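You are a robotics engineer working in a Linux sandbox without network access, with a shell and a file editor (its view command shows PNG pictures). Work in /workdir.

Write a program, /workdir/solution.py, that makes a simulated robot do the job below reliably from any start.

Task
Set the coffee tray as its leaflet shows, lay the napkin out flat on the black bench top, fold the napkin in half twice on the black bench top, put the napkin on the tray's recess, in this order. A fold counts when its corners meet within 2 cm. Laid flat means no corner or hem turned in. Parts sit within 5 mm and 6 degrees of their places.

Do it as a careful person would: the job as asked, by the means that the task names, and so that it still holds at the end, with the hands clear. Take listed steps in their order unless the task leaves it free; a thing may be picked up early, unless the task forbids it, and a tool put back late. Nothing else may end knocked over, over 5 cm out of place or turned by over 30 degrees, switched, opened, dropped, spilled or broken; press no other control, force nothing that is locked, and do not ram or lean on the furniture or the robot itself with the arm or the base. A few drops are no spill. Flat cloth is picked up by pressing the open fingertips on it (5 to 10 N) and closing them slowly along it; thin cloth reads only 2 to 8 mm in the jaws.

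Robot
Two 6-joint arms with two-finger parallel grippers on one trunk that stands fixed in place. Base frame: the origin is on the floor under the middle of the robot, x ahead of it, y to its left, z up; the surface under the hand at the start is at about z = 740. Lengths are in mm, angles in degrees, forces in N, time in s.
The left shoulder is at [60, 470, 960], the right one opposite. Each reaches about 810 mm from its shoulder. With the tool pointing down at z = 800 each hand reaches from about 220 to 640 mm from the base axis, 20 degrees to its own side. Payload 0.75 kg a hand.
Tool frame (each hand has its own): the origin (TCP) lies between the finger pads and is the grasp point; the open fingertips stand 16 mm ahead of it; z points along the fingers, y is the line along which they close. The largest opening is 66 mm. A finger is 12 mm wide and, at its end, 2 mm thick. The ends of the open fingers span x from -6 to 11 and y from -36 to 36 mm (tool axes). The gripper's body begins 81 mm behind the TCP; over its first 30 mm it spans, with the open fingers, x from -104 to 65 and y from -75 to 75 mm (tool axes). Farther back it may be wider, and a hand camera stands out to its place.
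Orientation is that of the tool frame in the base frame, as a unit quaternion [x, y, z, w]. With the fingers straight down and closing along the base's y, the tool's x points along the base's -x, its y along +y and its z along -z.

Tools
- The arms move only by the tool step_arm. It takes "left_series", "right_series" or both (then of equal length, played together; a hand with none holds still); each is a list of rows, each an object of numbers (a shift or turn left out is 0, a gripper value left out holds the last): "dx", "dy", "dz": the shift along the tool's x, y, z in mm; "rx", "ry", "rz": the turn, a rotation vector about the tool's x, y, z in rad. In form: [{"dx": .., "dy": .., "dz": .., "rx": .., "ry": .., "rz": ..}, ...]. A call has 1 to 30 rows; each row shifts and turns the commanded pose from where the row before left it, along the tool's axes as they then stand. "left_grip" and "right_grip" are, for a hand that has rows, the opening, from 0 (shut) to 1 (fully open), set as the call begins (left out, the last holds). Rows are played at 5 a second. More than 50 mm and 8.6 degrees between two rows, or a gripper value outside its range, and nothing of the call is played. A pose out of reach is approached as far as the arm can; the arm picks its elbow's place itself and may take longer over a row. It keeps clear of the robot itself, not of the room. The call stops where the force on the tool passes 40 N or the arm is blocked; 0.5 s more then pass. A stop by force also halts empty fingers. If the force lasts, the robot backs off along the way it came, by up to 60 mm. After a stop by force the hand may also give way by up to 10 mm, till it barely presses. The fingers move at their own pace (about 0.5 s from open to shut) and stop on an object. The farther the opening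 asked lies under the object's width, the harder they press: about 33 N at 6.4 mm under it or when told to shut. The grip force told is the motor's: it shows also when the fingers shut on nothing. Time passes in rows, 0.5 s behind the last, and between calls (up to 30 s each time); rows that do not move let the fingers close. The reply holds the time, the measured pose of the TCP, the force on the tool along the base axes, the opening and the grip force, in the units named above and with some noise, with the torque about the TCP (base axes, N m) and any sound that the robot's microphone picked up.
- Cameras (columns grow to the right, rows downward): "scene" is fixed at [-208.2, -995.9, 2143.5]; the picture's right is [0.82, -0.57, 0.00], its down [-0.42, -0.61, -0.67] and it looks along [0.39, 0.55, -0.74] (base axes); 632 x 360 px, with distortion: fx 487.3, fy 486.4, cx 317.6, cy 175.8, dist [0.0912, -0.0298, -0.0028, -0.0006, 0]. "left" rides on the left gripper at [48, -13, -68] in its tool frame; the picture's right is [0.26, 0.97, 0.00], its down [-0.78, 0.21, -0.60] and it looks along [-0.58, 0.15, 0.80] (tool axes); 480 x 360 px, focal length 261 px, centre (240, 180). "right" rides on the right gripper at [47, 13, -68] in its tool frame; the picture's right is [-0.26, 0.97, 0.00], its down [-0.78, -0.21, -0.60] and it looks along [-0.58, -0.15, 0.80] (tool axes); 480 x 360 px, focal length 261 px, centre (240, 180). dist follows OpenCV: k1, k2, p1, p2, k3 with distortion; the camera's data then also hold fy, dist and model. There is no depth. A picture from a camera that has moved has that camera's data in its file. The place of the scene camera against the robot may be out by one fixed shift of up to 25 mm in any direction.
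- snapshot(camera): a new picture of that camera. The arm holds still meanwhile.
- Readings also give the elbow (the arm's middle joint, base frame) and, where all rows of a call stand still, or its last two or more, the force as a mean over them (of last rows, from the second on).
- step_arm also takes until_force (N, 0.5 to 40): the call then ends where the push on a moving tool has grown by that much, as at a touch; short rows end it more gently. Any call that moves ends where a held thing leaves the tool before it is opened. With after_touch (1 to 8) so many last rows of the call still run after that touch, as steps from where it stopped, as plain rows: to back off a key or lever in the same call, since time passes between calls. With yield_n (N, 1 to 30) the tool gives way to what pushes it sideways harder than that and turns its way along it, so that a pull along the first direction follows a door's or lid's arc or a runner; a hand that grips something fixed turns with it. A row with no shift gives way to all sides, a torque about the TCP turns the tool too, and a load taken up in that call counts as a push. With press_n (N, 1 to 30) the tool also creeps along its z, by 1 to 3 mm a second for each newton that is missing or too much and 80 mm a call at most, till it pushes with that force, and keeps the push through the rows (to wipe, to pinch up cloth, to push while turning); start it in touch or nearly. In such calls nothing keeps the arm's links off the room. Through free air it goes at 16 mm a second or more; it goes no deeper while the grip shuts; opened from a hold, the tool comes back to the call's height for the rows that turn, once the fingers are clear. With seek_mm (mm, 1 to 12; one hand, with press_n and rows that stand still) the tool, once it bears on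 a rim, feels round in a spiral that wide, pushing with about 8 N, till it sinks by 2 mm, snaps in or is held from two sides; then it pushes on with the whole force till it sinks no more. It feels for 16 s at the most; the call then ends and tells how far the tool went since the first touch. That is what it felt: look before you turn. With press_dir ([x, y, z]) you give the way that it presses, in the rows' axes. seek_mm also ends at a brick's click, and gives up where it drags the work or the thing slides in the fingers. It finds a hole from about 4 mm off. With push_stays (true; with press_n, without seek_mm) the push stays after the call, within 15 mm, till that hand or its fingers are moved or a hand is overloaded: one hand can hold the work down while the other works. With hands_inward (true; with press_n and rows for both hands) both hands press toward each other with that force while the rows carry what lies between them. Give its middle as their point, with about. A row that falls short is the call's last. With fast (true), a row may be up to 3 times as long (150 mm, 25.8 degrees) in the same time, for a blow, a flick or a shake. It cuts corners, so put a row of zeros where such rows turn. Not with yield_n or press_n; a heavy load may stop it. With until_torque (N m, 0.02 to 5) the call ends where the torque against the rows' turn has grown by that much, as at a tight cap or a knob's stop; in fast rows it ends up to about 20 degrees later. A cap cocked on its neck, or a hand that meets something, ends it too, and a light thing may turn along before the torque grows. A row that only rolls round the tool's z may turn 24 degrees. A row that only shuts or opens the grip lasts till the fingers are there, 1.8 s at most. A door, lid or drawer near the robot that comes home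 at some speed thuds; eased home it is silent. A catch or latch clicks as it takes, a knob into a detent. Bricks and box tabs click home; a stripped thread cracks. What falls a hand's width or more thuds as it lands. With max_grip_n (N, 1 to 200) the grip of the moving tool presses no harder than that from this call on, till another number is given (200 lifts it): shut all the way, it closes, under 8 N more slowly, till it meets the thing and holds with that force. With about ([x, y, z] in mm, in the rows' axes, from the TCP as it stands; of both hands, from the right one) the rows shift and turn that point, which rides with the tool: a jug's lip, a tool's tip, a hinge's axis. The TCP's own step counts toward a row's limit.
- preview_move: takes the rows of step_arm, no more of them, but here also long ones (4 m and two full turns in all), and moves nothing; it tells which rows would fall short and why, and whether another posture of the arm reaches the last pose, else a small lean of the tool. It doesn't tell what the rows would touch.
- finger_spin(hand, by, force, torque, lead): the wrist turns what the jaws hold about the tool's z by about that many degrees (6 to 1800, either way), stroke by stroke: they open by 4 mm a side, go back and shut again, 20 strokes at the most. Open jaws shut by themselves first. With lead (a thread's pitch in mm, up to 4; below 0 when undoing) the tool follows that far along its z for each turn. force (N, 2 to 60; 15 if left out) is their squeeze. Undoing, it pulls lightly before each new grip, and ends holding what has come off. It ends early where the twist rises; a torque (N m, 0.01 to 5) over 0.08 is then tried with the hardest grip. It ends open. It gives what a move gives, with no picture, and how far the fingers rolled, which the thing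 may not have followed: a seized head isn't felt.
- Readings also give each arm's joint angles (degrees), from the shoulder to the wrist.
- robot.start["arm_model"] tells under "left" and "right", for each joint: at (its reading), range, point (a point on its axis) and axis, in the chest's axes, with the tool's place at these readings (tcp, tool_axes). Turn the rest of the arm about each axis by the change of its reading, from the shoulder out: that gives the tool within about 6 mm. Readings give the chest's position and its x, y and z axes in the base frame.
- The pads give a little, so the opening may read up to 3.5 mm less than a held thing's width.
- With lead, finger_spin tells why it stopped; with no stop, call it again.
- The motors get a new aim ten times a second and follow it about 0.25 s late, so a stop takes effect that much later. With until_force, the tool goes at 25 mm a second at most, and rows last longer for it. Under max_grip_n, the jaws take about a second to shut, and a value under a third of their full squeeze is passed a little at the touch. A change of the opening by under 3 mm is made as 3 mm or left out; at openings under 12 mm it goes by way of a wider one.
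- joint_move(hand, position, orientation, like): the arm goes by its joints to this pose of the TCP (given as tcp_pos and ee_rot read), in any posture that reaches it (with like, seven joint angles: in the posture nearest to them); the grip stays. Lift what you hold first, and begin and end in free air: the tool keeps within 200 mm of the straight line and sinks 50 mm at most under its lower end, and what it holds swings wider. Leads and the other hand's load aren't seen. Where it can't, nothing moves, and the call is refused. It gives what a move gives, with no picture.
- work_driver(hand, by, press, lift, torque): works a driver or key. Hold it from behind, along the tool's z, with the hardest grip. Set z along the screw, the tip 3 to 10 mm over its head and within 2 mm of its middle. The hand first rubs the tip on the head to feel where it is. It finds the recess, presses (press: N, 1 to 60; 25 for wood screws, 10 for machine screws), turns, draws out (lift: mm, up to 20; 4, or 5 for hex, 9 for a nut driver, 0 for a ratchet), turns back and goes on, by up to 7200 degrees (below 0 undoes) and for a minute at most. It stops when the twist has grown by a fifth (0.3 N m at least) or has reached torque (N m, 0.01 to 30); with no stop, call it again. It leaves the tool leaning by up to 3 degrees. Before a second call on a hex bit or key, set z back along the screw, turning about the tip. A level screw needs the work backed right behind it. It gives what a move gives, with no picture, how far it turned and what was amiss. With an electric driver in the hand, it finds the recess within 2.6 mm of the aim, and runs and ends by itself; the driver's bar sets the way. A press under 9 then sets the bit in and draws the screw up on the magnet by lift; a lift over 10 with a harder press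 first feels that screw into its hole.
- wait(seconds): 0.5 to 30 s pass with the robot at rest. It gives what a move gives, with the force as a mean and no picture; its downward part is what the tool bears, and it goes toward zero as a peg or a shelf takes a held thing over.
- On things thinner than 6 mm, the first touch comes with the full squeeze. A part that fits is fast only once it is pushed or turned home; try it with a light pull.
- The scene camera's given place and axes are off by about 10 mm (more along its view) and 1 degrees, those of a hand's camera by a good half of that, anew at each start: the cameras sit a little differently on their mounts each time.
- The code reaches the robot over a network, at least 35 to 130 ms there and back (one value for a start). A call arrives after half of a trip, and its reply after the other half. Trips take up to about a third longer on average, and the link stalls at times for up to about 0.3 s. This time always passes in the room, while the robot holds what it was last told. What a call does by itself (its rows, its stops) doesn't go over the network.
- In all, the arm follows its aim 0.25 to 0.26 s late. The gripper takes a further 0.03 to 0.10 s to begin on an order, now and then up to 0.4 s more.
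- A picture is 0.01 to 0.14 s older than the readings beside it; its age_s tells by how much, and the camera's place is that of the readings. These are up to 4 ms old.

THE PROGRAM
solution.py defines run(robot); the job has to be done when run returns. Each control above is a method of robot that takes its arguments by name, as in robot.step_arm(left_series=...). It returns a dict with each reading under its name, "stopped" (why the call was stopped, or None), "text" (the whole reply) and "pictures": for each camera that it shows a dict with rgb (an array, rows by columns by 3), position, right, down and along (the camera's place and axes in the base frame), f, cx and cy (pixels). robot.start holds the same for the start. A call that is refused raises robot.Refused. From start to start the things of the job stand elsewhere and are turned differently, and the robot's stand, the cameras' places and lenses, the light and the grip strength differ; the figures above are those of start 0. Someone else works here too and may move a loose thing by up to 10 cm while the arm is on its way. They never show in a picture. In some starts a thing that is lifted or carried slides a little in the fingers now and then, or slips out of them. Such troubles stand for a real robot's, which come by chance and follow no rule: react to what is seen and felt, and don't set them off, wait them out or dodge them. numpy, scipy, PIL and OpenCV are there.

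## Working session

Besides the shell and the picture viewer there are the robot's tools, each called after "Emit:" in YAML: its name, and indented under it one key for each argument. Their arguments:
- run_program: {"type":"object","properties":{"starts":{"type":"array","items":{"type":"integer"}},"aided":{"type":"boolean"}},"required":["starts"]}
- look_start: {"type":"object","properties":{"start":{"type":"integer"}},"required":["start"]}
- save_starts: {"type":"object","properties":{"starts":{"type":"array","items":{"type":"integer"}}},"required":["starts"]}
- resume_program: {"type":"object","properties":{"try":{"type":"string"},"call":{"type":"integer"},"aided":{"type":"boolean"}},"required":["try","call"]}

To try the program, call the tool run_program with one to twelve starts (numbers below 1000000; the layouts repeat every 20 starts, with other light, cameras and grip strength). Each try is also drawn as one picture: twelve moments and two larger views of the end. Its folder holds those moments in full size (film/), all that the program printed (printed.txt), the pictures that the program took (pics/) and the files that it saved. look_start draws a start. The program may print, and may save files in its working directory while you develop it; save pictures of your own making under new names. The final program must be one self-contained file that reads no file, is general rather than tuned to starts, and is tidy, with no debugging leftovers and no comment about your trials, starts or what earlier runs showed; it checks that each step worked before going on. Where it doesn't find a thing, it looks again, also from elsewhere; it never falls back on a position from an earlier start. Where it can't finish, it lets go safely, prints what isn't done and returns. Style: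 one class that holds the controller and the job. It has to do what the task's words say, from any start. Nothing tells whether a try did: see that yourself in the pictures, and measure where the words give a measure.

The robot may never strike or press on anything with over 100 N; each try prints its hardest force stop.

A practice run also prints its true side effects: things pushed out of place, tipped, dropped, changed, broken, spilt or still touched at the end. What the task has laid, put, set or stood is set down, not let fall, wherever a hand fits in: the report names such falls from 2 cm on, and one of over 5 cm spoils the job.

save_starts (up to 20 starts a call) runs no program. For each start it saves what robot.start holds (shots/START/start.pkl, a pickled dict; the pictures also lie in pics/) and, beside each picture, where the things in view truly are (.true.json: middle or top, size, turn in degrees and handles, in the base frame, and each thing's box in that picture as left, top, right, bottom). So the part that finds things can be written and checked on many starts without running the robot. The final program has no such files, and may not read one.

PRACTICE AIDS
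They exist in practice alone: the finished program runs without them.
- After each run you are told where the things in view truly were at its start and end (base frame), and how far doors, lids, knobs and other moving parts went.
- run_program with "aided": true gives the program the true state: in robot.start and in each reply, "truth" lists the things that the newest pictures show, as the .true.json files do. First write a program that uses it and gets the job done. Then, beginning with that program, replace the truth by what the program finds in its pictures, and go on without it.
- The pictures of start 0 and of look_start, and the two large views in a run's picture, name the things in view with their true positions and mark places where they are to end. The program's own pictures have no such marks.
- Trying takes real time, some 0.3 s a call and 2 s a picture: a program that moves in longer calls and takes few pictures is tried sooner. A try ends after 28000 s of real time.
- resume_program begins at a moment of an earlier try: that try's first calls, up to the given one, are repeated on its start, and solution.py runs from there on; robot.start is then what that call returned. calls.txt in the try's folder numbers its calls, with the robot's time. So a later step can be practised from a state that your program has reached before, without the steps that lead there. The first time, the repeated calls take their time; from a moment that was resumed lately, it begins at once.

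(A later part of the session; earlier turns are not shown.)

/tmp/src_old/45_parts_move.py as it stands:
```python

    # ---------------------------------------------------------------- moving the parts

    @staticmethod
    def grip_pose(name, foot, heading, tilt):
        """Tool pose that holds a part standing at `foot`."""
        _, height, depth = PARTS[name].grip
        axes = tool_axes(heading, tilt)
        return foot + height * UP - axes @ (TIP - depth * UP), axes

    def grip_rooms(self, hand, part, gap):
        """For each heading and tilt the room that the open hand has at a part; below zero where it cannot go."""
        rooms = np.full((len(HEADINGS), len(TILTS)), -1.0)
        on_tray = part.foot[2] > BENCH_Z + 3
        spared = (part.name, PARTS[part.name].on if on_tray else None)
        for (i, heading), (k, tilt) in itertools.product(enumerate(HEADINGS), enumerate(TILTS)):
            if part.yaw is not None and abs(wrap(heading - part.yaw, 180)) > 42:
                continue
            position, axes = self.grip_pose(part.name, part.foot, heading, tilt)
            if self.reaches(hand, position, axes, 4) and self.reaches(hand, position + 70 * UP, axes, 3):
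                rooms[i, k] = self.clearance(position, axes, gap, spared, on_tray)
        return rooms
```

```bash
cd /workdir && cat src/65_spread.py src/70_fold.py src/80_dev.py
```

```text
    # ---------------------------------------------------------------- spreading the napkin

    def survey_napkin(self):
        """The napkin's outline, seen from high above by the left hand."""
        middle, ways = (self.on_bench(215, 190), (-50, 25)) if self.gap["right"] > 20 else (self.on_bench(270, 240), (-20, 40))
        ways = sorted(ways, key=lambda way: abs(wrap(way - self.heading.get("left", 0))))
        outline = self.napkin_outline([self.napkin_view(self.look_down("left", middle, 470, way)) for way in ways])
        self.draw("survey", outline, self.napkin_corners(outline) if outline else []); self.tell("survey %.2f" % (outline.area / NAPKIN ** 2 if outline else 0)) #DEV
        if outline is None:
            raise self.Trouble("the napkin is not on the bench")
        return outline

    def outline_near(self, hand, place, distance=270.0):
        """The part of the napkin's outline that a hand sees from near a place."""
        target = place - 20 * unit(at_height(place - self.shoulder(hand), 0))
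        outline = self.napkin_outline([self.napkin_view(self.look_down(hand, target, distance))])
        self.draw("near" + hand[0], outline, self.napkin_corners(outline) if outline else [], [place]); self.tell("near", self.on_bench(0, 0)) #DEV
        return outline

    @staticmethod
    def corner_flaw(corner):
        """How unlike a true, flat corner of the napkin a corner of its outline is."""
        return min(abs(corner.angle - 89) + 3 * corner.blunt + 0.4 * max(0, 90 - min(corner.runs)), 70)

    @staticmethod
    def hold_point(corner, deeper=0.0):
        """Where both fingers land on the cloth at a corner."""
        return corner.tip + (np.clip(28 / np.tan(np.radians(corner.angle / 2)), 28, 36) + deeper) * corner.inward

    def within_reach(self, hand, corner, askew=90.0):
        pose = self.pinch_pose(hand, self.hold_point(corner), bearing(corner.inward))
        return pose is not None and abs(wrap(pose[0] - bearing(corner.inward), 180)) <= askew

    def take_corner(self, hand, place, within=25.0, cost=None):
        """Looks at a place from near by, and pinches the napkin at the corner that lies there."""
        for attempt in range(3):
            outline = self.outline_near(hand, place, 270 + 30 * attempt)
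            corners = [c for c in self.napkin_corners(outline) if length(c.tip - place) < within] if outline else []
            corners = [c for c in corners if self.within_reach(hand, c)]
            if corners:
                corner = min(corners, key=cost or (lambda c: length(c.tip - place)))
                self.log("corner", hand, (corner.tip - self.on_bench(0, 0))[:2].round(), round(corner.angle), corner.runs, round(self.corner_flaw(corner))) #DEV
                if self.pinch(hand, self.hold_point(corner, 4.0 * attempt), bearing(corner.inward), 36 + 4 * attempt, 6 + attempt):
                    return True
                self.let_go(hand)
        return False

    def hem_holds(self, outline):
        """Places on the napkin's hems a little beside its corners, the likeliest first: cost, point, inward bearing."""
        holds = []
        for corner, k in itertools.product(self.napkin_corners(outline), (0, 1)):
            beside = np.clip(corner.runs[k] - 15, 55, 130)
            inward = np.cross(UP, corner.sides[k]) * (1 - 2 * k)
            edge = outline.points[(corner.index + (1 - 2 * k) * int(beside)) % len(outline.points)]
            point = at_height(edge, BENCH_Z) + 15 * inward
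            if self.pinch_pose("left", point, bearing(inward)):
                holds.append((self.corner_flaw(corner) + max(100 - beside, 0) * 0.7, point, bearing(inward)))
        return sorted(holds, key=lambda hold: hold[0])

    def take_beside_corner(self, outline):
        """Pinches a single layer of the hem with the left hand, so that the napkin will hang askew."""
        tried = []
        for attempt in range(4):
            holds = [hold for hold in self.hem_holds(outline) if all(length(hold[1] - point) > 30 for point in tried)]
            if not holds:
                return False
            cost, point, inward = holds[0]
            tried.append(point)
            self.log("hem", round(cost), (point - self.on_bench(0, 0))[:2].round()); self.tell("from", point) #DEV
            if self.pinch("left", point, inward) and (self.gap["left"] < ONE_LAYER or attempt == 3):
                return True
            self.let_go("left")
            outline = self.survey_napkin()
        return False

    def trail_out(self, spot, drop):
        """Lifts the napkin by the left hand and lays it out at length from `spot`, given how far it hangs down."""
        start, inward = self.tip("left"), self.heading["left"] - self.twist["left"]
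        stroke = ((15, drop + 70), (0, drop + 30), (0, drop - 35), (65, drop - 45), (drop + 15, 25), (drop + 30, 15))
        rise = [(start + 70 * UP, inward), (at_height(0.5 * (start + self.on_bench(140, 160)), BENCH_Z + 420), 220)]
        self.carry({"left": rise + [(spot + run * direction(40) + z * UP, 220) for run, z in stroke]}, rest=1)
        return self.holds_cloth("left")

    def find_tail(self):
        """The corner that trails farthest behind the left hand."""
        outline = self.outline_near("right", self.on_bench(90, 85), 330)
        if outline is None:
            return None
        points, head = at_height_all(outline.points, BENCH_Z), at_height(self.tip("left"), BENCH_Z)
        end = points[np.argmax(length(points - head))]
        tails = [c for c in self.napkin_corners(outline) if length(c.tip - head) > length(end - head) - 35]
        return min(tails, key=lambda c: self.corner_flaw(c) - 0.5 * length(c.tip - head),
                   default=Record(tip=end, angle=120.0, inward=unit(head - end)))

    def take_tail(self):
        """Trails the napkin out until its lowest corner lies where the right hand can pinch it."""
        spot, drop, goal = self.on_bench(-5, 5), 345.0, self.on_bench(25, 30)
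        for attempt in range(3):
            tail = self.trail_out(spot, drop) and self.find_tail()
            for _ in range(2):
                if not tail or self.within_reach("right", tail, 50) or (goal - tail.tip)[:2].max() < 0:
                    break
                self.carry({"left": [(self.tip("left") + np.maximum(goal - tail.tip, 0) + 10 * direction(40), 220)]})
                tail = self.find_tail()
            if not tail:
                return False
            seen = length((self.tip("left") - tail.tip)[:2])
            self.log("tail", (tail.tip - self.on_bench(0, 0))[:2].round(), round(seen), round(tail.angle)); self.tell("tail", tail.tip) #DEV
            if not 270 < seen < 385:
                return False
            for deeper in (0.0, 8.0) if self.within_reach("right", tail, 50) else ():
                if self.pinch("right", self.hold_point(tail, deeper), bearing(tail.inward), 38 + deeper, 7):
                    return True
                self.let_go("right")
            self.park("right")
            spot, drop = spot + 0.6 * np.cross(direction(40), goal - tail.tip)[2] * direction(130), seen
        return False

    def hoist(self, spacing, stroke, splay):
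        """Lifts the napkin with both hands and leads them side by side.

        A mark of the stroke holds their middle's place, and the bearing from the right hand to the left.  The cloth
        leaves each hand at the angle `splay` from that line, toward the far side when the hands are abreast.
        """
        left, right = self.tip("left"), self.tip("right")
        first = np.r_[(0.5 * (left + right) - self.on_bench(0, 0))[:2], stroke[0][2], bearing(left - right)]
        first[3] = stroke[0][3] + wrap(first[3] - stroke[0][3]) * (abs(left[2] - right[2]) < 200)
        marks = list(np.linspace(first, stroke[0], 2 + int(abs(stroke[0][3] - first[3]) / 25))) + list(stroke[1:])
        self.carry({hand: [(self.on_bench(u, v, z) - side * spacing / 2 * direction(line), line + 90 - side * (90 + splay))
                           for u, v, z, line in marks] for hand, side in SIDE.items()}, rest=1)
        return all(map(self.holds_cloth, SIDE))

    def lay_toward(self, spacing=246.0):
        """Lays the napkin down toward the robot, by the two corners that the hands hold."""
        stroke = ((300, 325), (375, 300), (375, 295), (375, 290), (325, 240), (85, 12), (50, 4))
        laid = self.hoist(spacing, [(u, 55 + spacing / 2, z, 90) for u, z in stroke], 45.0)
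        self.tell("laid", self.on_bench(0, 0)) #DEV
        return laid

    def lay_away(self, spacing=246.0):
        """Lays the napkin down away from the robot, so that its free hem comes to lie nearest."""
        stroke = ((60, 325), (0, 305), (0, 300), (0, 295), (50, 240), (165, 125), (210, 85))
        self.hoist(spacing, [(u, 55 + spacing / 2, z, 90) for u, z in stroke], -35.0)
        self.let_go("right")
        self.carry({"left": [(self.on_bench(280, 55 + spacing, 6), 235)]})
        self.let_go("left")

    def release(self):
        """Lets go with the right hand, then sets down what the left one holds."""
        if self.gap["right"] < 20:
            self.let_go("right")
        self.park("right")
        if self.gap["left"] < 20:
            if self.tip("left")[2] > BENCH_Z + 25 and self.holds_cloth("left"):
                u, v, _ = self.tip("left") - self.on_bench(0, 0)
                place = self.on_bench(np.clip(u + 30, 120, 300), np.clip(v, 120, 300), 14)
                self.carry({"left": [(place, self.heading["left"] - self.twist["left"])]})
            self.let_go("left")

    def turn_round(self, outline):
        """From a hold on the near right corner, lays the napkin away by its right hem and takes the two near corners."""
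        held = at_height(self.tip("right"), BENCH_Z)
        corners = [c for c in self.napkin_corners(outline) if 200 < length(c.tip - held) < 310 and self.corner_flaw(c) < 45]
        if not corners or not self.take_corner("left", min(corners, key=lambda c: bearing(c.tip - held)).tip):
            return False
        self.mark("two%d" % self.robot.n) #DEV
        self.lay_away()
        self.park("right")
        corners = self.napkin_corners(self.survey_napkin())
        self.park("left")
        for hand, spot in (("right", self.on_bench(0, 20)), ("left", self.on_bench(0, 340))):
            corner = min(corners, key=lambda c: length(c.tip - spot) + self.corner_flaw(c), default=None)
            if corner is None or not self.take_corner(hand, corner.tip):
                return False
        return True

    def square_of(self, outline):
        """The outline's outermost points along the diagonals of its square, from the near right one anticlockwise."""
        box = cv2.minAreaRect(outline.points[:, :2].astype(np.float32))
        ways = direction(wrap(box[2], 90) + np.array([225.0, 315.0, 45.0, 135.0]))
        return at_height_all(outline.points[(outline.points @ ways.T).argmax(0)], BENCH_Z)

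    def drag(self, point, shift, skim=0.0):
        """Draws the napkin along by the left hand's shut fingertips, which first skim up to `point` over it."""
        way = unit(shift)
        poses = [self.pinch_pose("left", place, bearing(way)) for place in (point - skim * way, point + shift)]
        if None in poses:
            return False
        self.heading["left"], axes = max(poses, key=lambda pose: pose[1][2, 2])
        self.hover("left", point - skim * way, axes, 0, 4.0)
        self.line_to("left", point + 3 * UP - axes @ TIP, axes, step=10, rest=1)
        self.bear_down("left", 4.0, BENCH_Z + 2)
        self.slide("left", shift, 4.0, rest=1)
        self.line_to("left", self.pose("left")[0] + 45 * UP)
        return True

    # ---------------------------------------------------------------- folding

    @staticmethod
    def fit_line(along, off, spread=2.5):
        """Offset and slope of the nearly level line that the most of these points lie on, and their number."""
        best = 0, 0.0, 0.0
        for slope in np.arange(-0.3, 0.301, 0.02) if len(off) else ():
            rest = np.sort(off - slope * along)
            counts = np.searchsorted(rest, rest + 2 * spread) - np.arange(len(rest))
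            best = max(best, (counts.max(), rest[counts.argmax()] + spread, slope))
        count, offset, slope = best
        if count > 10:
            close = np.abs(off - offset - slope * along) <= spread + 0.01
            slope, offset = np.polyfit(along[close], off[close], 1)
        return offset, slope, count

    def lower_hem(self, middle, line):
        """Middle and bearing of the hem that lies on the bench under the held half, improved from a guess."""
        frame, edges = np.stack([direction(line - 90), direction(line)], 1), [np.zeros((0, 4))]
        for hand in SIDE:
            outline = self.napkin_outline([self.napkin_view(self.snap(hand))], reach_over=20.0)
            self.draw("laid" + hand[0], outline) #DEV
            if outline:
                normals = np.cross(unit(np.roll(outline.points, -5, 0) - np.roll(outline.points, 5, 0)), UP)
                edges.append(np.hstack([(outline.points - middle) @ frame, normals @ frame])[outline.sighted])
        far, left, facing_far, facing_left = np.vstack(edges).T
        hem = (facing_far < -0.9) & (np.abs(far) < 55) & (np.abs(left) < 180)
        offset, slope, count = self.fit_line(left[hem], far[hem])
        if count < 60:
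            return middle, line
        depth, shifts = far - offset - slope * left, []
        for side in (1, -1):
            edge = (side * facing_left > 0.85) & (depth > 4) & (depth < 60) & (np.abs(side * left - NAPKIN / 2) < 50)
            place, _, count = self.fit_line(depth[edge], left[edge])
            shifts += [place - side * (NAPKIN / 2 - 1)] * (int(count) > 20)
        shift = np.mean(shifts or [0.0])
        self.log("hem", round(offset), round(slope, 2), np.round(shifts)) #DEV
        return middle + frame @ [offset + slope * shift, shift], line - np.degrees(np.arctan(slope))

    def fold_once(self, spacing=250.0):
        """Folds the napkin, held by its near corners, by laying down its lower half and turning back over it."""
        v = 55 + spacing / 2
        self.hoist(spacing, [(u, v, z, 90) for u, z in ((50, 200), (0, 305), (0, 300), (0, 295), (50, 240))], 45.0)
        middle, line = self.on_bench(35, v), 90.0

        def lead_hem(stroke, splays, **options):
            self.carry({hand: [(middle + back * direction(line - 90) - side * spacing / 2 * direction(line) + z * UP,
                                line - 90 + splay) for back, z in stroke]
                        for (hand, side), splay in zip(SIDE.items(), splays)}, rest=2, **options)

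        for stroke, splays in (([(130, 125)], (-50, 65)), ([(105, 95), (75, 70)], (-60, 50))):
            lead_hem(stroke, splays)
            self.tell("view", self.on_bench(0, 0)) #DEV
            middle, line = self.lower_hem(middle, line)
            self.log("corners", [(middle + k * 146 * direction(line) - self.on_bench(0, 0)).round().tolist() for k in (-1, 1)]) #DEV
        self.mark("view") #DEV
        lead_hem([(60, 58), (45, 45), (32, 20), (27, 7)], (-45, 45), step=14.0)
        self.tell("down", self.on_bench(0, 0)) #DEV
        held = all(map(self.holds_cloth, SIDE))
        for hand in SIDE:
            self.bear_down(hand, 3.0, BENCH_Z + 4)
            self.set_gap(hand, 36)
        for hand in SIDE:
            position, axes = self.pose(hand)
            self.line_to(hand, position + 20 * UP - 5 * axes[:, 2], step=8)
            self.line_to(hand, position + 35 * UP - 60 * axes[:, 2])
        return held
    def log(self, *a): #DEV
        print("%6.1f #%d" % (self.reply.get("time_s", 0), getattr(self.robot, "n", 0)), *a, file=open("log.txt", "a")) #DEV
    def peek(self, tag, camera="scene"): #DEV
        r = self.robot.snapshot(camera=camera) #DEV
        cv2.imwrite("peek_%03d_%s.png" % (self.robot.n, tag), np.asarray(r["pictures"][camera]["rgb"])[..., ::-1]) #DEV
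        for t in r.get("truth") or []: #DEV
            if t["name"] == "napkin": self.log("TRUTH", tag, np.array(t["own_corners"]).astype(int).tolist(), t["lies_open"], t["top_z"]) #DEV
    def mark(self, tag, **extra): #DEV
        save(self, self.robot, tag, **extra) #DEV
    def draw(self, tag, outline, corners=(), marks=()): #DEV
        im, grid = self.picture #DEV
        im = np.where(im[..., 1:2] > 0, self.mosaic[..., ::-1] * 1.3, 0).clip(0, 255).astype(np.uint8).copy() #DEV
        px = lambda p: tuple(int(round(v)) for v in (self.to_tray(p) - self.to_tray(grid[0, 0]))[1::-1]) #DEV
        for p, s in zip(outline.points[::3], outline.sighted[::3]) if outline else (): cv2.circle(im, px(p), 0, (0, 255, 0) if s else (255, 0, 255)) #DEV
        for k in corners: #DEV
            cv2.line(im, px(k.tip), px(k.tip + 22 * k.inward), (255, 255, 0)) #DEV
            cv2.putText(im, "%d %d/%d" % (k.angle, *k.runs), px(k.tip), 0, 0.45, (255, 255, 255)) #DEV
        for p in marks: cv2.circle(im, px(p), 3, (255, 0, 0), -1) #DEV
        cv2.imwrite("map_%03d_%s.png" % (self.robot.n, tag), im) #DEV
    def truth(self, name="napkin"): #DEV
        return next((t for t in self.reply.get("truth") or [] if name in t["name"]), None) #DEV
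    def tell(self, tag, origin=(0, 0, 0)): #DEV
        t = self.truth() #DEV
        if t: self.log("TRUTH", tag, (np.array(t["own_corners"]) - origin).astype(int).tolist(), t["lies_open"], t["top_z"]) #DEV
    def true_part(self, name): #DEV
        LONG = dict(glass='small water glass', dish='brass candle dish', pumpkin='mini pumpkin', pot='red sugar pot', jug='little cream jug', saucer='little saucer', cup='green coffee cup', lid='wooden sugar lid', candle='night light candle') #DEV
        t, tray = self.truth(LONG[name]), self.truth("oak coffee tray") #DEV
        if tray: self.true_tray = tray #DEV
        if not t or not hasattr(self, "true_tray"): return None #DEV
        yaw = t["yaw"] + {"jug": 180, "pumpkin": 90}.get(name, 0) #DEV
        c = np.array([*t["centre"][:2], t["foot_top_z"][0]]) - (8.5 * direction(yaw) if name == "cup" else 0) #DEV
        ty = wrap(self.true_tray["yaw"], 90) #DEV
        return self.on_tray(self.to_tray(c, [*self.true_tray["centre"][:2], ty])), yaw - ty + self.estimate[36], t["tilt"] #DEV
    def miss_of(self, part): #DEV
        t = self.true_part(part.name) #DEV
        return t and "%s y%s t%d" % ((t[0] - part.foot).round(1), "" if part.yaw is None else round(wrap(t[1] - part.yaw, PARTS[part.name].period)), t[2]) #DEV
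    def check_parts(self): #DEV
        for n, p in self.parts.items(): #DEV
            t = self.true_part(n) #DEV
            if t and (length(t[0] - p.foot) > 4.5 or t[2] > 3): self.log("!! OFF", n, self.miss_of(p)) #DEV
```

```bash
cd /workdir && cat exp/common.py exp/f6.py exp/t1.py exp/flat5.py; cat dev/f.sh dev/go.sh dev/build.py
```

```text
class X:
    def __init__(s,J,robot): s.J=J; s.robot=robot; s.ty=round((J.estimate[35]+72)/100)*100-72
    def W(s,p):
        "truth -> calibrated world"
        return s.J.on_tray(np.array(p,float)-[460,s.ty,0])
    def C(s):
        C=s.W(s.J.truth()['own_corners']); C[:,2]=740; return C
    def look(s,tag):
        J=s.J; o=J.survey_napkin(); K=J.napkin_corners(o); J.draw(tag,o,K); J.tell(tag); J.log('area',round(o.area/290**2,3)); return o
    def spread(s,a,way,roll=0,force=4,h='left'):
        J=s.J; d=direction(way); hd,R=J.pinch_pose(h,a+30*d,way+90 if abs(wrap(way+90-bearing(a-J.shoulder(h))))<90 else way-90); J.heading[h]=hd
        R=spin(roll*np.cross(d,UP))@R
        J.touch_down(h,a,R,4,force); t0=J.tip(h); f0=J.reply[h+'_ft_force']
        J.slide(h,30*d,force,gap=66,rest=2); J.log('spread',hd,t0-a,f0,J.tip(h)-a-30*d,J.reply[h+'_ft_force'])
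        J.line_to(h,J.pose(h)[0]+[0,0,50]); J.tell('spread')
    def iron(s,a,way,run,z=3,h='left',gap=0):
        J=s.J; d=direction(way); hd,R=J.pinch_pose(h,a+run*d,way+90 if abs(wrap(way+90-bearing(a-J.shoulder(h))))<90 else way-90); J.heading[h]=hd
        J.hover(h,a,R,gap,z); t0=J.tip(h); J.slide(h,run*d); J.log('iron',hd,t0-a,J.tip(h)-a-run*d,J.reply[h+'_ft_force'])
        J.line_to(h,J.pose(h)[0]+[0,0,50]); J.tell('iron')
    def fold(s,holds,way,landing,trail,half=145,pitch=30,gap=40,press=7):
        J=s.J
        for h,p in holds.items():
            ok=J.pinch(h,p,way if abs(wrap(way-bearing(p-J.shoulder(h))))<90 else way+180,gap,press)
        tips={h:J.tip(h) for h in holds}; R0={h:J.pose(h)[1] for h in holds}; m=at_height(np.mean(list(tips.values()),0),740); t=direction(trail)
        P=lambda c,z,pi:{h:(at_height(c+tips[h]-m,740+z),spin(pi*np.cross(t,UP))@R0[h]) for h in holds}
        st=[P(m,half+20,0),P(landing+t*(half+45),half+10,0)]
        J.lead({h:[w[h] for w in st] for h in holds},15); J.tell('hang'); J.peek('hang'); J.log(J.gap)
        st=[P(landing+t*(half+10),half-25,pitch/3),P(landing+t*30,10,pitch),P(landing,5,pitch)]
        J.lead({h:[w[h] for w in st] for h in holds},15,rest=2); J.tell('laid')
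        for h in holds:
            J.set_gap(h,14); p,R=J.pose(h); J.line_to(h,p-30*R[:,2]+5*UP,step=10); J.line_to(h,p-40*R[:,2]+70*UP)
        J.park('right')
    def anchor(s,h,p,force=10,gap=0):
        J=s.J; hd,R=J.pinch_pose(h,p,bearing(p-J.shoulder(h))); J.heading[h]=hd; J.touch_down(h,p,R,gap,force)
    def wipe(s,a,b,force=4,gap=44,h='left',auto=False,turn_=0):
        J=s.J; way=bearing(b-a)+turn_; way=way if abs(wrap(way-bearing(a-J.shoulder(h))))<90 else way-180
        P=[J.pinch_pose(h,p,way) for p in (a,b)]; hd,R=max([p for p in P if p],key=lambda p:p[1][2,2]); J.heading[h]=hd
        J.touch_down(h,a,R,gap,force); 
        if auto:
            J.slide(h,at_height(b-a,0),0,step=14,press_n=force,press_dir=(-R[2]).tolist()); J.command[h]=J.reading[h]; J.adrift.add(h)
        else: J.slide(h,at_height(b-a,0),force,step=14)
        J.log('wipe',round(hd),J.tip(h)-b,J.reply[h+'_ft_force'],'anchor',J.tip('right'))
        J.line_to(h,J.pose(h)[0]+[0,0,50]); J.tell('wipe')
    def pair(s,pts,sp,v=175,**k):
        J=s.J
        return J.carry({h:[(J.on_bench(u,v-side*sp/2,z),45.0*side) for u,z in pts] for h,side in SIDE.items()},**k)
    def shake(s,vec,pattern,n):
        J=s.J; kw={}
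        for h in SIDE:
            R=J.command[h][1]; d=R.T@np.array(vec,float)
            kw[h+'_series']=[dict(dx=float(d[0]*p),dy=float(d[1]*p),dz=float(d[2]*p)) for p in pattern*n]
        t=J.reply['time_s']; J.note(s.robot.step_arm(fast=True,**kw)); J.log('shake',round(J.reply['time_s']-t,1),J.reply['stopped'],J.gap,[k for k in J.reply if 'reach' in k])
    def lay(s,tag,sp=222):
        s.pair([(200,330),(355,292)],sp); s.pair([(290,255),(45,4),(25,4)],sp); s.J.tell(tag); s.J.peek(tag,'left')
    def plough(s,a,way,run,pull=25,z=3,gap=66,turn_=0,force=4,h='left'):
        "skim from a along way, then press and drag on"
        J=s.J; d=direction(way); w=way+turn_; w=w if abs(wrap(w-bearing(a-J.shoulder(h))))<90 else w+180
        P=[J.pinch_pose(h,p,w) for p in (a,a+(run+pull)*d)]; hd,R=max([p for p in P if p],key=lambda p:p[1][2,2]); J.heading[h]=hd
        J.hover(h,a,R,gap,z); t0=J.tip(h)-a
        if run: J.line_to(h,a+run*d+z*UP-R@TIP,R,step=10,rest=1)
        t1=J.tip(h)-a-run*d
        if pull: J.bear_down(h,force,742); J.slide(h,pull*d,force,rest=1)
        J.log('plough',round(hd),t0.round(),t1.round(),(J.tip(h)-a-(run+pull)*d).round(),J.truth()['lies_open'],J.truth()['top_z'])
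        J.line_to(h,J.pose(h)[0]+[0,0,45])
    def axes_at(s,h,p,heading,least=20,pitch=0):
        J=s.J
        for t in range(least,80,2):
            R=turn('y',-pitch)@tool_axes(heading,t)
            if J.reaches(h,p-R@TIP,R,3): return R
        return None
    def grab(s,h,p,heading,least=20,gap=36,press=6):
        J=s.J; R=s.axes_at(h,p,heading,least); J.heading[h]=heading
        J.touch_down(h,p,R,gap,press); t=J.tip(h)-p
        J.set_gap(h,0,max_grip_n=7); J.set_gap(h,0,max_grip_n=200); J.log('grab',h,round(np.degrees(np.arccos(-R[2,2]))),t.round(1),J.gap[h]); return J.holds_cloth(h)
    def go(s,pts,sp,v=175,least=20,step=20,**k):
        "pts: (u,z[,pitch]); hands keep headings +-90"
        J=s.J; W={h:[] for h in SIDE}
        for u,z,*pi in pts:
            for h,side in SIDE.items():
                p=J.on_bench(u,v-side*sp/2,z)
                c=[(abs(q-(pi or [0])[0])+np.degrees(np.arccos(-R[2,2])),q,R) for q in range(-30,70,5) for R in [s.axes_at(h,p,90*side,least,q)] if R is not None]
                W[h].append((p,min(c,key=lambda c:c[0]+abs(c[1]-(pi or [0])[0])*.2)[2]))
        return J.lead(W,step,**k)
    def ungrab(s,gap=40,force=3):
        J=s.J
        for h in SIDE:
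            if force: J.bear_down(h,force,742)
            J.set_gap(h,gap)
        for h in SIDE:
            p,R=J.pose(h); J.line_to(h,p+25*UP,step=8); J.line_to(h,p+50*UP-30*R[:,2])
    def hem_grab(s,inside,side_in=12,gap=36):
        J=s.J; C=s.C(); o=np.argsort(C[:,0])[:2]; a,b=C[o[np.argsort(C[o,1])]]; d=unit(b-a); n=np.cross(d,UP)
        s.grab('right',a+side_in*d+inside*n,bearing(d),gap=gap); s.grab('left',b-side_in*d+inside*n,bearing(-d),gap=gap)
        s.sp=length(J.tip('left')-J.tip('right')); J.tell('held'); return s.sp
    def tc(s): return s.W(s.J.truth()['own_corners'])
    def uv(s,tag):
        J=s.J; o=J.on_bench(0,0); t=J.truth(); J.log(tag,(s.tc()-o).round().astype(int).tolist(),t['lies_open'],t['top_z']-740,'tips',[(J.tip(h)-o).round().astype(int).tolist() for h in('right','left')],[J.gap[h] for h in('right','left')])
    def lean_axes(s,h,p,heading):
        J=s.J; pos,R=J.leaning(h,p,heading); return pos+R@TIP,R
    def path(s,pts,heads,step=20,**k):
        "pts: list of {hand: point}"
        return s.J.lead({h:[s.lean_axes(h,p[h],heads[h]) for p in pts] for h in pts[0]},step,**k)
    def two(s,u,z,sp,v=175): return {h:s.J.on_bench(u,v-side*sp/2,z) for h,side in SIDE.items()}
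    def mid_grab(s,off=0,side_in=16,gap=36,least=0):
        J=s.J; C=s.C(); o=np.argsort(C[:,1]); a,b=C[o[:2]].mean(0),C[o[2:]].mean(0); d=unit(b-a); n=np.cross(d,UP)
        s.grab('left',b-side_in*d+off*n,bearing(-d),least,gap); s.uv('l')
        C=s.C(); a=C[o[:2]].mean(0); s.grab('right',a+side_in*d+off*n,bearing(d),least,gap); s.uv('held')
        return length(J.tip('left')-J.tip('right'))
    def miss(s,tag):
        C=s.tc(); o=np.argsort(C[:,1]); s.J.log(tag,'MISS',[(C[a]-C[b]).round().tolist() for a,b in((0,3),(1,2))])
    def off(s,gap=14):
        J=s.J
        for h in SIDE:
            if J.gap[h]<12:
                J.set_gap(h,gap); p,A=J.pose(h); J.line_to(h,p-30*A[:,2]+5*UP,step=10); J.line_to(h,p-40*A[:,2]+60*UP)
def begin(robot):
    "calibrated job with virtual parts"
    import os
    robot=Rec(robot)
    if os.environ.get('DRY'):
        J,_=restore(CoffeeTrayJob,robot,*os.environ['DRY'].split())
    else:
        J=CoffeeTrayJob(robot); J.locate_tray()
        for h in SIDE: J.calibrate_arm(h); J.park(h)
        J.done=list(PARTS); J.parts={n:J.place_of(n) for n in PARTS}; J.mark('cal')
    return J,X(J,robot)
def variant():
    import os
    L=open('/workdir/dev/queue.txt').read().split('\n')
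    if not os.environ.get('DRY'): open('/workdir/dev/queue.txt','w').write('\n'.join(L[1:]))
    return L[0].split()
def spread4(x,tag):
    C=x.tc(); x.uv(tag); x.J.log(tag,'SPREAD',round(max(length(a-b) for a in C for b in C)))
exec(open('/workdir/exp/common.py').read())
def run(robot):
    V=variant(); robot=Rec(robot); J,e=restore(CoffeeTrayJob,robot,'068_start7','f1',249); x=X(J,robot); J.log('VARIANT',V)
    d,gap,press,w,hz=map(float,V[:5])
    S=[J.on_bench(26,39),J.on_bench(174,22),J.on_bench(205,315),J.on_bench(57,330)]
    a=unit(S[1]+S[2]-S[0]-S[3]); way=bearing(a); near=(S[0]+S[3])/2
    m=near+d*a; J.pinch('left',m,way,gap,press); x.uv('mid')
    s=J.on_bench(120,330); t=direction(-90)
    J.carry({'left':[(m+120*UP,way),(m+hz*UP,way),(s+hz*UP,w)]},rest=2); x.uv('hang2')
    J.carry({'left':[(s+80*t+0.65*hz*UP,w),(s+250*t+15*UP,w),(s+280*t+8*UP,w)]},rest=2); x.uv('laid2'); J.let_go('left')
    J.look_down('left',x.C().mean(0)+50*a+40*t,260); J.peek('c','left'); spread4(x,'f2'); J.mark('f2')
exec(open('/workdir/exp/common.py').read())
def run(robot):
    V=variant(); robot=Rec(robot); J,e=restore(CoffeeTrayJob,robot,'070_start7','f2',264); x=X(J,robot); J.log('VARIANT',V)
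    d,gap,press,w,hz=map(float,V[:5])
    J.park('left'); o=J.outline_near('right',J.on_bench(120,110),330); S=J.square_of(o); J.log('square',[(p-J.on_bench(0,0))[:2].round().tolist() for p in S])
    a=unit(S[2]+S[3]-S[0]-S[1]); edge=(S[0]+S[1])/2; way=bearing(a)
    m=edge+d*a; J.pinch('right',m,way+w,gap,press); x.uv('mid')
    g=J.on_bench(136,-117-72+d,8)
    J.carry({'right':[(m+(hz*.6)*UP-10*a,way+w),(m+hz*UP-35*a,way+w),(g+70*direction(90)+(hz-8)*UP,90+w)]},rest=1); x.uv('over'); J.peek('o','right')
    J.carry({'right':[(g+15*direction(90)+20*UP,90+w),(g+10*UP,90+w)]},step=14,rest=2); x.uv('laid'); J.let_go('right')
    J.look_down('right',J.on_bench(120,-117),300); J.peek('c','right'); spread4(x,'f3'); J.mark('f3')
exec(open('/workdir/exp/common.py').read())
def run(robot):
    J,x=begin(robot)
    for k in range(4):
        o=J.survey_napkin(); J.mark('c%d'%k)
        if J.take_beside_corner(o) and J.take_tail():
            J.mark('tail%d'%k)
            if J.lay_toward(np.clip(length(J.tip('left')-J.tip('right'))-15,240,290)):
                J.let_go('left')
                if J.turn_round(J.survey_napkin()): J.lay_toward(); J.release(); break
        J.release()
    o=J.survey_napkin(); J.mark('c9')
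#!/bin/bash
# f.sh pattern RUN... : terse lines
p=$1; shift
for r in "$@"; do for d in /workdir/runs/${r}_*; do echo "== $(basename $d)"; grep -hE "$p" $d/log.txt | grep -v CHECKPOINT | sed -E 's/^ *[0-9.]+ //;s/, /,/g;s/np.float64//g;s/np.int64//g;s/(\.[0-9])[0-9]*/\1/g;s/\.0\b//g;s/tips \[\[[-0-9]+,-3[0-9]+,2[0-9]+\],/L[/' | cut -c1-${W:-150}; done; done
#!/bin/bash
# go.sh exp/X.py : build and dry-run on a flat napkin
cd /workdir; python3 dev/build.py $1; DRY="048_start7 flat" timeout 500 python3 dev/dry.py 048_start7 158 2>&1 | tail -${2:-4}
"""build.py [experiment.py] : concatenates src into solution.py; with an experiment, appends it and records calls; 'final' strips #DEV lines"""
import sys,glob
src=''.join(open(f).read() for f in sorted(glob.glob('/workdir/src/*.py')))
arg=sys.argv[1] if len(sys.argv)>1 else None
open('/workdir/dev/job.py','w').write(src)
if arg=='final':
    open('/workdir/solution.py','w').write(''.join(l for l in src.splitlines(True) if '#DEV' not in l))
elif arg:
    pre="\nimport sys, time, pickle; sys.path.insert(0,'/workdir/dev')\nfrom lib import Rec, save, restore\nnp.set_printoptions(precision=2,suppress=True,linewidth=200)\n"
    open('/workdir/solution.py','w').write(src+pre+open(arg).read())
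# undefined names / methods
import ast,builtins,re
code=open('/workdir/solution.py').read()
if "common.py" in code: code+='\n'+open('/workdir/exp/common.py').read()
tree=ast.parse(code); known=set(dir(builtins))
for n in ast.walk(tree):
    if isinstance(n,(ast.FunctionDef,ast.ClassDef)): known.add(n.name)
    elif isinstance(n,ast.alias): known.add((n.asname or n.name).split('.')[0])
glob_=set(known)|{n.id for st in tree.body if not isinstance(st,(ast.FunctionDef,ast.ClassDef)) for n in ast.walk(st) if isinstance(n,ast.Name)}
def check(fn):
    loc={n.id for n in ast.walk(fn) if isinstance(n,ast.Name) and isinstance(n.ctx,ast.Store)}|{n.arg for n in ast.walk(fn) if isinstance(n,ast.arg)}|{n.name for n in ast.walk(fn) if isinstance(n,ast.ExceptHandler)}
    for n in ast.walk(fn):
        if isinstance(n,ast.Name) and n.id not in loc|glob_: print('UNDEFINED',n.id,'in',fn.name)
for st in tree.body:
    if isinstance(st,ast.FunctionDef): check(st)
    if isinstance(st,ast.ClassDef):
        for f in st.body:
            if isinstance(f,ast.FunctionDef): check(f)
attrs={n.attr for n in ast.walk(tree) if isinstance(n,ast.Attribute) and isinstance(n.ctx,ast.Store)}|known
for n in ast.walk(tree):
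    if isinstance(n,ast.Attribute) and isinstance(n.value,ast.Name) and n.value.id in('self','J') and n.attr not in attrs and not n.attr.startswith('__'): print('NO ATTRIBUTE',n.attr,n.lineno)
```

```bash
cd /workdir && cat src/40_room.py src/45_parts_move.py
```

```text
    # ---------------------------------------------------------------- keeping clear

    @staticmethod
    def skin(corners, pitch):
        """Points on the faces of a six-sided piece, given by its corners in the order of `box_corners`."""
        cube = corners.reshape(2, 2, 2, 3)
        counts = [int(length(np.diff(cube, axis=k)).max() / pitch) + 2 for k in range(3)]
        shares = np.stack(np.meshgrid(*[np.linspace(0, 1, n) for n in counts], indexing="ij"), -1).reshape(-1, 3)
        shares = shares[np.any((shares == 0) | (shares == 1), 1)]
        a, b, c = (np.stack([1 - share, share], 1) for share in shares.T)
        return np.einsum("ni,nj,nk,ijkl->nl", a, b, c, cube)

    def gripper_skin(self, gap):
        """Points on the gripper's surface in the tool frame: those of the fingers, and those of the body."""
        key = round(gap)
        if key not in self.skins:
            self.skins[key] = (np.vstack([self.skin(piece, 7.0) for piece in self.finger_pieces(key)]),
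                               np.vstack([self.skin(box_corners(*box), 14.0) for box in BODY_BOXES]))
        return self.skins[key]

    def room_around(self, points, spared=(), tray=True):
        """Least distance of these points from the fixtures, the tray and all parts but the spared ones."""
        if not self.estimate[TRAY_POSE].any():
            return np.inf
        u, v, z = self.to_tray(points, self.bench).T
        room = min((WALL_U - u).min(), np.maximum(v - CLUTTER_V, z - CLUTTER_Z).min(),
                   *(np.maximum(0.89 * (foot - u) + 0.45 * (z - BENCH_Z), side * (end - v)).min() for foot, end, side in LEAFLETS))
        if tray:
            local = self.to_tray(points)
            rim = np.where(local[:, 0] > PLATE_U + 3, PLATE_Z, RIM_Z)
            room = min(room, np.maximum((np.abs(local[:, :2]) - TRAY_HALF).max(1), z - rim).min())
        for name, part in self.parts.items():
            if name not in spared:
                room = min(room, self.distance_to(self.posts(part), points))
        return room

    def clearance(self, position, axes, gap, spared=(), over_tray=False):
        """Room around the gripper; its fingers may come near the spared parts, the bench and, if so told, the tray."""
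        fingers, body = (position + points @ axes.T for points in self.gripper_skin(gap))
        return min(self.room_around(fingers, spared, not over_tray), self.room_around(body), body[:, 2].min() - BENCH_Z)

    def room_beside(self, hand, position, axes):
        """Distance of a gripper at this pose from the other gripper, its wrist included."""
        other = OTHER[hand]
        there, there_axes = self.pose(other)
        if length(position - 120 * axes[:, 2] - there + 120 * there_axes[:, 2]) > 380:
            return np.inf
        points = (position + np.vstack(self.gripper_skin(OPENING)) @ axes.T - there) @ there_axes
        boxes = [(piece.min(0), piece.max(0)) for piece in self.finger_pieces(self.gap[other])] + list(BODY_BOXES)
        return min(length(np.maximum(np.maximum(low - points, points - high), 0)).min() for low, high in boxes)

    @staticmethod
    def posts(part):
        """Upright cylinders that hold a part, each as x, y, radius and top."""
        spec = PARTS[part.name]
        posts = [[*part.foot[:2], spec.radius, part.foot[2] + spec.height]]
        if spec.lug and part.yaw is None:
            posts[0][2] = sum(spec.lug)
        elif spec.lug:
            posts.append([*(part.foot + spec.lug[0] * direction(part.yaw))[:2], spec.lug[1], posts[0][3]])
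        return np.array(posts)

    @staticmethod
    def distance_to(posts, points):
        return min(np.maximum(np.hypot(points[:, 0] - x, points[:, 1] - y) - radius, points[:, 2] - top).min()
                   for x, y, radius, top in posts)

    def part_hull(self, part):
        """Points around a part."""
        ring = direction(np.arange(0, 360, 30))
        return np.vstack([[x, y, z] + 1.04 * radius * ring for x, y, radius, top in self.posts(part)
                          for z in (part.foot[2], top)])

    # ---------------------------------------------------------------- planning the parts' moves

    @staticmethod
    def grip_pose(name, foot, heading, tilt):
        """Tool pose that holds a part."""
        _, height, depth = PARTS[name].grip
        axes = tool_axes(heading, tilt)
        height += 5 * abs(axes[2, 0]) + depth * abs(axes[2, 2])
        return foot + height * UP - axes @ (TIP - depth * UP), axes

    @staticmethod
    def open_gap(name, play=14.0):
        return min(OPENING, PARTS[name].grip[0] + play)

    def hold_costs(self, hand, part, gap, turned=0.0):
        """How awkward it is to hold a part at each heading (plus `turned`) and tilt; infinite where it cannot be."""
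        spec, costs = PARTS[part.name], np.full((len(HEADINGS), len(TILTS)), np.inf)
        if length((part.foot - self.shoulder(hand))[:2]) > 780:
            return costs
        for (i, heading), (k, tilt) in itertools.product(enumerate(HEADINGS + turned), enumerate(TILTS)):
            position, axes = self.grip_pose(part.name, part.foot, heading, tilt)
            if spec.lug and part.yaw is not None and abs(wrap(heading - part.yaw, 180)) > 42:
                continue
            if self.reaches(hand, position, axes, 4) and self.reaches(hand, position + 70 * UP, axes, 3):
                room = self.clearance(position, axes, gap, (part.name, spec.on), part.foot[2] > BENCH_Z + 3)
                q = self.joints_for(hand, position, axes)
                if room > 3:
                    costs[i, k] = (0.25 * abs(tilt) + 0.4 * max(0, tilt - 20) + 0.03 * abs(q[5]) + 0.05 * abs(q[3])
                                   + 0.5 * max(0, 45 - q[2]) + 60 / room)
        return costs

    def route(self, hand, part, goal, heading, turned, tilt):
        """Tool poses that take a part upright to over its goal, as low over the bench as can be; or None."""
        hull = self.part_hull(part) - part.foot
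        hull, shift = np.vstack([hull, hull * [0.5, 0.5, 1]]), goal.foot - part.foot
        shares = np.linspace(0, 1, int(max(length(shift) / 14, abs(turned) / 6)) + 2)
        steps = np.abs(np.arange(len(shares)) - np.arange(len(shares))[:, None])
        best, lowest = None, np.inf
        for bow in (0, 25, -25, 50, -50, 80, -80):
            feet = part.foot + np.outer(shares, shift) + np.outer(np.sin(np.pi * shares), bow * unit(np.cross(shift, UP)))
            feet[:, 2] = np.r_[part.foot[2] + 9, np.full(len(shares) - 2, BENCH_Z + 9), goal.foot[2] + 22]
            for foot, share in zip(feet, shares):
                room = 0.0
                while room < 7.9 and foot[2] < BENCH_Z + 120 and feet[:, 2].mean() + 0.06 * abs(bow) < lowest:
                    pose = self.grip_pose(part.name, foot, heading + share * turned, tilt)
                    room = min(self.clearance(*pose, PARTS[part.name].grip[0], (part.name,)),
                               self.room_around(foot + hull @ turn("z", share * turned).T, (part.name,)))
                    foot[2] += max(8 - room, 3) * (room < 7.9)
                if room < 7.9:
                    break
            else:
                feet[:, 2] = (feet[:, 2] - 14 * np.maximum(steps - 1, 0)).max(1)
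                poses = [self.grip_pose(part.name, foot, heading + share * turned, tilt) for foot, share in zip(feet, shares)]
                smooth = np.abs(np.diff([self.joints_for(hand, *pose) for pose in poses], axis=0)).max() < 30
                height = feet[:, 2].mean() + 0.06 * abs(bow)
                if height < lowest and smooth and all(self.reaches(hand, *pose, 2) for pose in poses):
                    best, lowest = poses, height
                elif not smooth:
                    break
        return best

    def plan_move(self, part, goal):
        """The best hand, hold and route to move a part to a goal, or None; the goal's yaw may be open."""
        spec, pitch, options = PARTS[part.name], HEADINGS[1] - HEADINGS[0], []
        fixed = goal.yaw is not None and part.yaw is not None
        wanted, period = (wrap(goal.yaw - part.yaw, spec.period), spec.period) if fixed else (0.0, pitch)
        for hand in SIDE:
            taking = self.hold_costs(hand, part, self.open_gap(part.name))
            if np.isfinite(taking).any():
                leaving = self.hold_costs(hand, goal, self.open_gap(part.name, 10), wanted)
                for turned in wanted + period * np.arange(-(270 // period) - 1, 270 // period + 2):
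                    costs = taking + np.roll(leaving, -round((turned - wanted) / pitch), 0) + 0.02 * abs(turned)
                    options += [(costs[i, k], hand, HEADINGS[i], turned, TILTS[k]) for i, k in np.argwhere(np.isfinite(costs))]
        for cost, hand, heading, turned, tilt in sorted(options)[:40]:
            poses = self.route(hand, part, goal, heading, turned, tilt)
            if poses:
                return Record(part=part, goal=goal, hand=hand, heading=heading, turned=turned, tilt=tilt, poses=poses, cost=cost)
        return None

    def place_of(self, name):
        """A part as it is to stand on the tray."""
        spec = PARTS[name]
        return self.upright(name, self.on_tray([*SEATS[spec.on or name][:2], spec.foot]),
                            None if spec.yaw is None else spec.yaw + self.estimate[TRAY_POSE][2])

    def plan_relay(self, part):
        """A move of a part into the recess, from where it can reach its own place; or None."""
        place = self.place_of(part.name)
        for u, v in ((-100, 0), (-100, -55), (-100, 55), (-30, -50), (-30, 50)):
            foot = self.on_tray([u, v, RECESS_Z])
            if all(length(other.foot - foot) > 70 for other in self.parts.values()):
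                for yaw in (place.yaw, None) if PARTS[part.name].lug else (None,):
                    plan = self.plan_move(part, self.upright(part.name, foot, yaw))
                    if plan:
                        plan.goal.yaw = None if part.yaw is None else part.yaw + plan.turned
                        onward = self.plan_move(plan.goal, place)
                        if onward:
                            plan.cost = max(plan.cost, onward.cost) + 15
                            return plan
        return None

    def next_move(self, name):
        """The move that brings a part on: to its place, into the recess, or a neighbour out of its way."""
        part, place = self.parts[name], self.place_of(name)
        plans = [self.plan_move(part, place)]
        if plans[0] is None or plans[0].cost > 45:
            plans.append(self.plan_relay(part))
        if any(plans):
            return min(filter(None, plans), key=lambda plan: plan.cost)
        loose = [other for other in self.parts.values() if other is not part and other.name not in self.done]
        loose = [other for other in loose if length(other.foot - part.foot) < 160]
        known, blocks = self.parts, {}
        for other in loose:
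            self.parts = {key: value for key, value in known.items() if value is not other}
            blocks[other.name] = any(np.isfinite(self.hold_costs(hand, part, self.open_gap(name))).any() for hand in SIDE)
        self.parts = known
        loose.sort(key=lambda other: (not blocks[other.name], length(other.foot - part.foot)))
        return next(filter(None, map(self.plan_relay, loose)), None)

    # ---------------------------------------------------------------- moving the parts

    def holds_part(self, hand, name):
        return abs(self.gap[hand] + 1 - PARTS[name].grip[0]) < 4.5

    def pick(self, plan):
        """Looks at a part once more from just over it, and grips it; tells how it sits in the tool, or None."""
        hand, part, spec = plan.hand, plan.part, PARTS[plan.part.name]
        position, axes = self.grip_pose(part.name, part.foot, plan.heading, plan.tilt)
        above, gap = (spec.height - spec.grip[1] + 20) * UP, self.open_gap(part.name)
        self.use(hand)
        self.swing_to(hand, position + above + 35 * UP, axes, gap=OPENING)
        self.line_to(hand, position + above, axes, rest=3)
        seen = self.measure(part, [self.snap(hand)], 7.0)
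        self.check_parts() #DEV
        if seen is None or (spec.lug and None not in (seen.yaw, part.yaw) and abs(wrap(seen.yaw - part.yaw)) > 25):
            self.line_to(hand, position + above + 40 * UP, axes)
            return None
        if seen.yaw is None or (part.yaw is not None and abs(wrap(seen.yaw - part.yaw, spec.period)) > 12):
            seen.yaw = part.yaw
        self.parts[part.name] = seen
        position, axes = self.grip_pose(part.name, seen.foot, plan.heading, plan.tilt)
        self.line_to(hand, position + above - 12 * UP, axes, gap=gap, rest=3)
        self.settle(hand, position + above - 12 * UP, axes, TIP, within=(1.5, 4, 1.5), tries=3)
        if self.line_to(hand, position + UP, axes, step=6, rest=3):
            self.settle(hand, position, axes, TIP, within=(1.5, 1.2, 1.5), tries=3)
            self.log("at", self.tip(hand) - position - axes @ TIP, len(self.trace)); self.trace = []; grasp = self.pose(hand) #DEV
            self.set_gap(hand, 0, max_grip_n=GRIP)
            self.set_gap(hand, 0)
            self.log("gripped", self.gap[hand], self.reply[hand + "_gripper_force"], self.pose(hand)[0] - grasp[0]) #DEV
            if self.holds_part(hand, part.name):
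                position, axes = self.pose(hand)
                return Record(name=part.name, foot=(seen.foot - position) @ axes * [1, 0, 1],
                              axes=axes.T @ turn("z", seen.yaw or 0.0), turned=seen.yaw is not None)
        self.release(hand, gap)
        return None

    def release(self, hand, gap):
        """Opens the fingers and lifts them straight off."""
        self.set_gap(hand, gap)
        position, axes = self.pose(hand)
        self.line_to(hand, position + 60 * UP, axes, step=15, rest=3)

    def held_part(self, hold, view):
        """The part in the fingers as a picture shows it; the hold is corrected if it has slid."""
        position, axes = view.tool
        now = axes @ hold.axes
        guess = Record(name=hold.name, foot=position + axes @ hold.foot, lean=np.degrees([-now[1, 2], now[0, 2]]),
                       yaw=bearing(now[:, 0]) if hold.turned else None)
        doubt = [3, 0.5, 1, 0.1, 0.1] if PARTS[hold.name].bulge else [3, 0.5, 3, 0.7, 4]
        part = self.fit_rim(guess, [view], doubt, 4.0, bearing(axes[:, 1]) - 90)
        self.log("in hand", hold.name, "%.2f/%d" % (part.share, part.shown), (part.foot - guess.foot) @ axes, part.lean - guess.lean, "true", self.miss_of(guess)) #DEV
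        slid = max(length(part.foot - guess.foot) / 3.2, length(part.lean - guess.lean) / 5.5)
        if part.share < 0.55 or slid < 1 + 0.1 * PARTS[hold.name].skirt:
            return guess
        hold.foot = (part.foot - position) @ axes
        hold.axes = axes.T @ spin([*part.lean, 0.0]) @ turn("z", bearing(now[:, 0]))
        return part

    def set_down(self, hand, hold, goal):
        """Lowers a held part onto its goal, and feels for the seat if it stays on the edge."""
        yaw = bearing(self.pose(hand)[1] @ hold.axes[:, 0])
        if goal.yaw is not None and hold.turned:
            yaw += wrap(goal.yaw - yaw, PARTS[hold.name].period)
        axes = turn("z", yaw) @ hold.axes.T
        position = goal.foot - axes @ hold.foot

        def left():
            now, now_axes = self.pose(hand)
            return now + now_axes @ hold.foot - goal.foot

        self.line_to(hand, position + 12 * UP, axes, step=8, rest=3)
        self.settle(hand, position + 11 * UP, axes, hold.foot, within=(0.8, 2.5, 1.2))
        self.log("over", left(), len(self.trace)); self.trace = [] #DEV
        self.line_to(hand, position - 1.5 * UP, axes, step=2.5, rest=4)
        self.log("down", left(), self.reply[hand + "_ft_force"]) #DEV
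        if left()[2] > 3:
            self.settle(hand, position - UP, axes, hold.foot, within=(1.0, 3.5, 3), tries=2)
            self.log("again", left(), self.reply[hand + "_ft_force"]) #DEV
        if left()[2] > 3.5:
            self.note(self.robot.step_arm(**{hand + "_series": [{}] * 3}, press_n=6, seek_mm=4, press_dir=(-axes[2]).tolist()))
            self.command[hand] = self.reading[hand]
            self.adrift.add(hand)
            self.log("seek", left(), self.reply[hand + "_ft_force"], self.reply["stopped"], [v for k, v in self.reply.items() if "since" in k]) #DEV

    def move_part(self, plan):
        """Carries out a planned move; tells whether the part was let go at its goal."""
        hand, name, goal = plan.hand, plan.part.name, plan.goal
        self.log("MOVE", name, hand, plan.heading, plan.tilt, round(plan.turned), "lift", round(max(p[0][2] for p in plan.poses) - self.grip_pose(name, plan.part.foot, 0, plan.tilt)[0][2]), "cost", round(plan.cost), goal.foot.round()) #DEV
        hold = self.pick(plan)
        if hold is None:
            return False
        del self.parts[name]
        path = self.straight(hand, self.pose(hand), plan.poses[0], 12) + [self.joints_for(hand, *pose) for pose in plan.poses[1:]]
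        self.follow({hand: path}, rest=3)
        if not self.holds_part(hand, name):
            self.log("LOST", self.gap, self.reply["stopped"]) #DEV
            self.release(hand, self.gap[hand])
            return False
        view, tray = self.snap(hand), self.estimate[TRAY_POSE]
        self.parts[name] = self.held_part(hold, view)
        self.calibrate(view, drift=0.5)
        self.log("tray", getattr(view, "fit", None), self.estimate[TRAY_POSE] - tray) #DEV
        goal.foot = self.on_tray(self.to_tray(goal.foot, tray))
        self.set_down(hand, hold, goal)
        held = self.holds_part(hand, name)
        self.release(hand, self.open_gap(name, 10))
        self.parts[name] = goal
        return held

    def sits_right(self, name, views, leeway=1.0):
        """Whether the pictures show a part on its place; its entry is brought up to date."""
        place, spec = self.place_of(name), PARTS[name]
        part = self.measure(place, views, 12.0)
        if part is None:
            return False
        self.parts[name] = part
        free = self.fit_rim(part, views, [3, 3, 3, 0.1, 0.1] if spec.bulge else [3, 3, 3, 8, 8])
        turned = 0.0 if part.yaw is None else wrap(part.yaw - place.yaw, spec.period)
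        self.log("CHECK", name, (part.foot - place.foot)[:2], "free", free.foot - place.foot, free.lean, "%.2f" % free.share, round(turned, 1), "true", self.miss_of(place)) #DEV
        return max(length(part.foot - place.foot) / 3.8, length(free.lean) / (5 + 0.3 * spec.skirt),
                   abs(turned) / (4.5 if spec.lug else 7.0)) < leeway

    def look_at_tray(self, hand, target, distance, asides=(-30, 30)):
        """Pictures, from different sides, of a place on the tray."""
        self.use(hand)
        outward = bearing(target - self.shoulder(hand))
        views = [self.look_down(hand, target, distance, outward + aside) for aside in asides]
        for view in views:
            self.calibrate(view, 2.0 if view is views[0] else 0.1)
        return views

    def inspect(self, name, hand, leeway):
        """Whether a part is on its place, by two looks if need be; its entry is dropped if neither shows it."""
        supposed = self.parts[name] = self.place_of(name)
        target, other = supposed.foot + 20 * UP, OTHER[hand]
        looks = [(hand, (-30, 30)), (other if length(target - self.shoulder(other)) < 790 else hand, (-60, 0, 60))]
        if any(self.sits_right(name, self.look_at_tray(eye, target, 215, asides), leeway) for eye, asides in looks):
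            return True
        if self.parts[name] is supposed:
            del self.parts[name]
        return False

    def set_part(self, name):
        """Brings one part to its place, whatever comes between."""
        for attempt in range(9):
            plan = self.next_move(name) if name in self.parts else None
            if plan is None or not self.move_part(plan):
                self.survey_parts(15.0 * (attempt % 3 - 1))
            elif plan.part.name == name and length(plan.goal.foot - self.place_of(name).foot) < 10:
                if self.inspect(name, plan.hand, 1 + 0.05 * attempt):
                    self.done.append(name)
                    return
        raise self.Trouble("the %s could not be set" % name)

    def set_tray(self):
        """Sets all parts in the leaflet's order, then looks them over and sets again what has been disturbed."""
        self.survey_parts()
        for name in PARTS:
            self.set_part(name)
            self.mark(name) #DEV
        carriers = [spec.on for spec in PARTS.values()]
        views = self.look_at_tray("right", self.on_tray([95.0, 0.0, RIM_Z + 20]), 270)
        for name in PARTS:
            if name not in carriers and not self.sits_right(name, views):
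                self.done.remove(name)
                if self.inspect(name, "right", 1.25):
                    self.done.append(name)
                else:
                    self.set_part(name)
            self.parts[name] = self.place_of(name)
```

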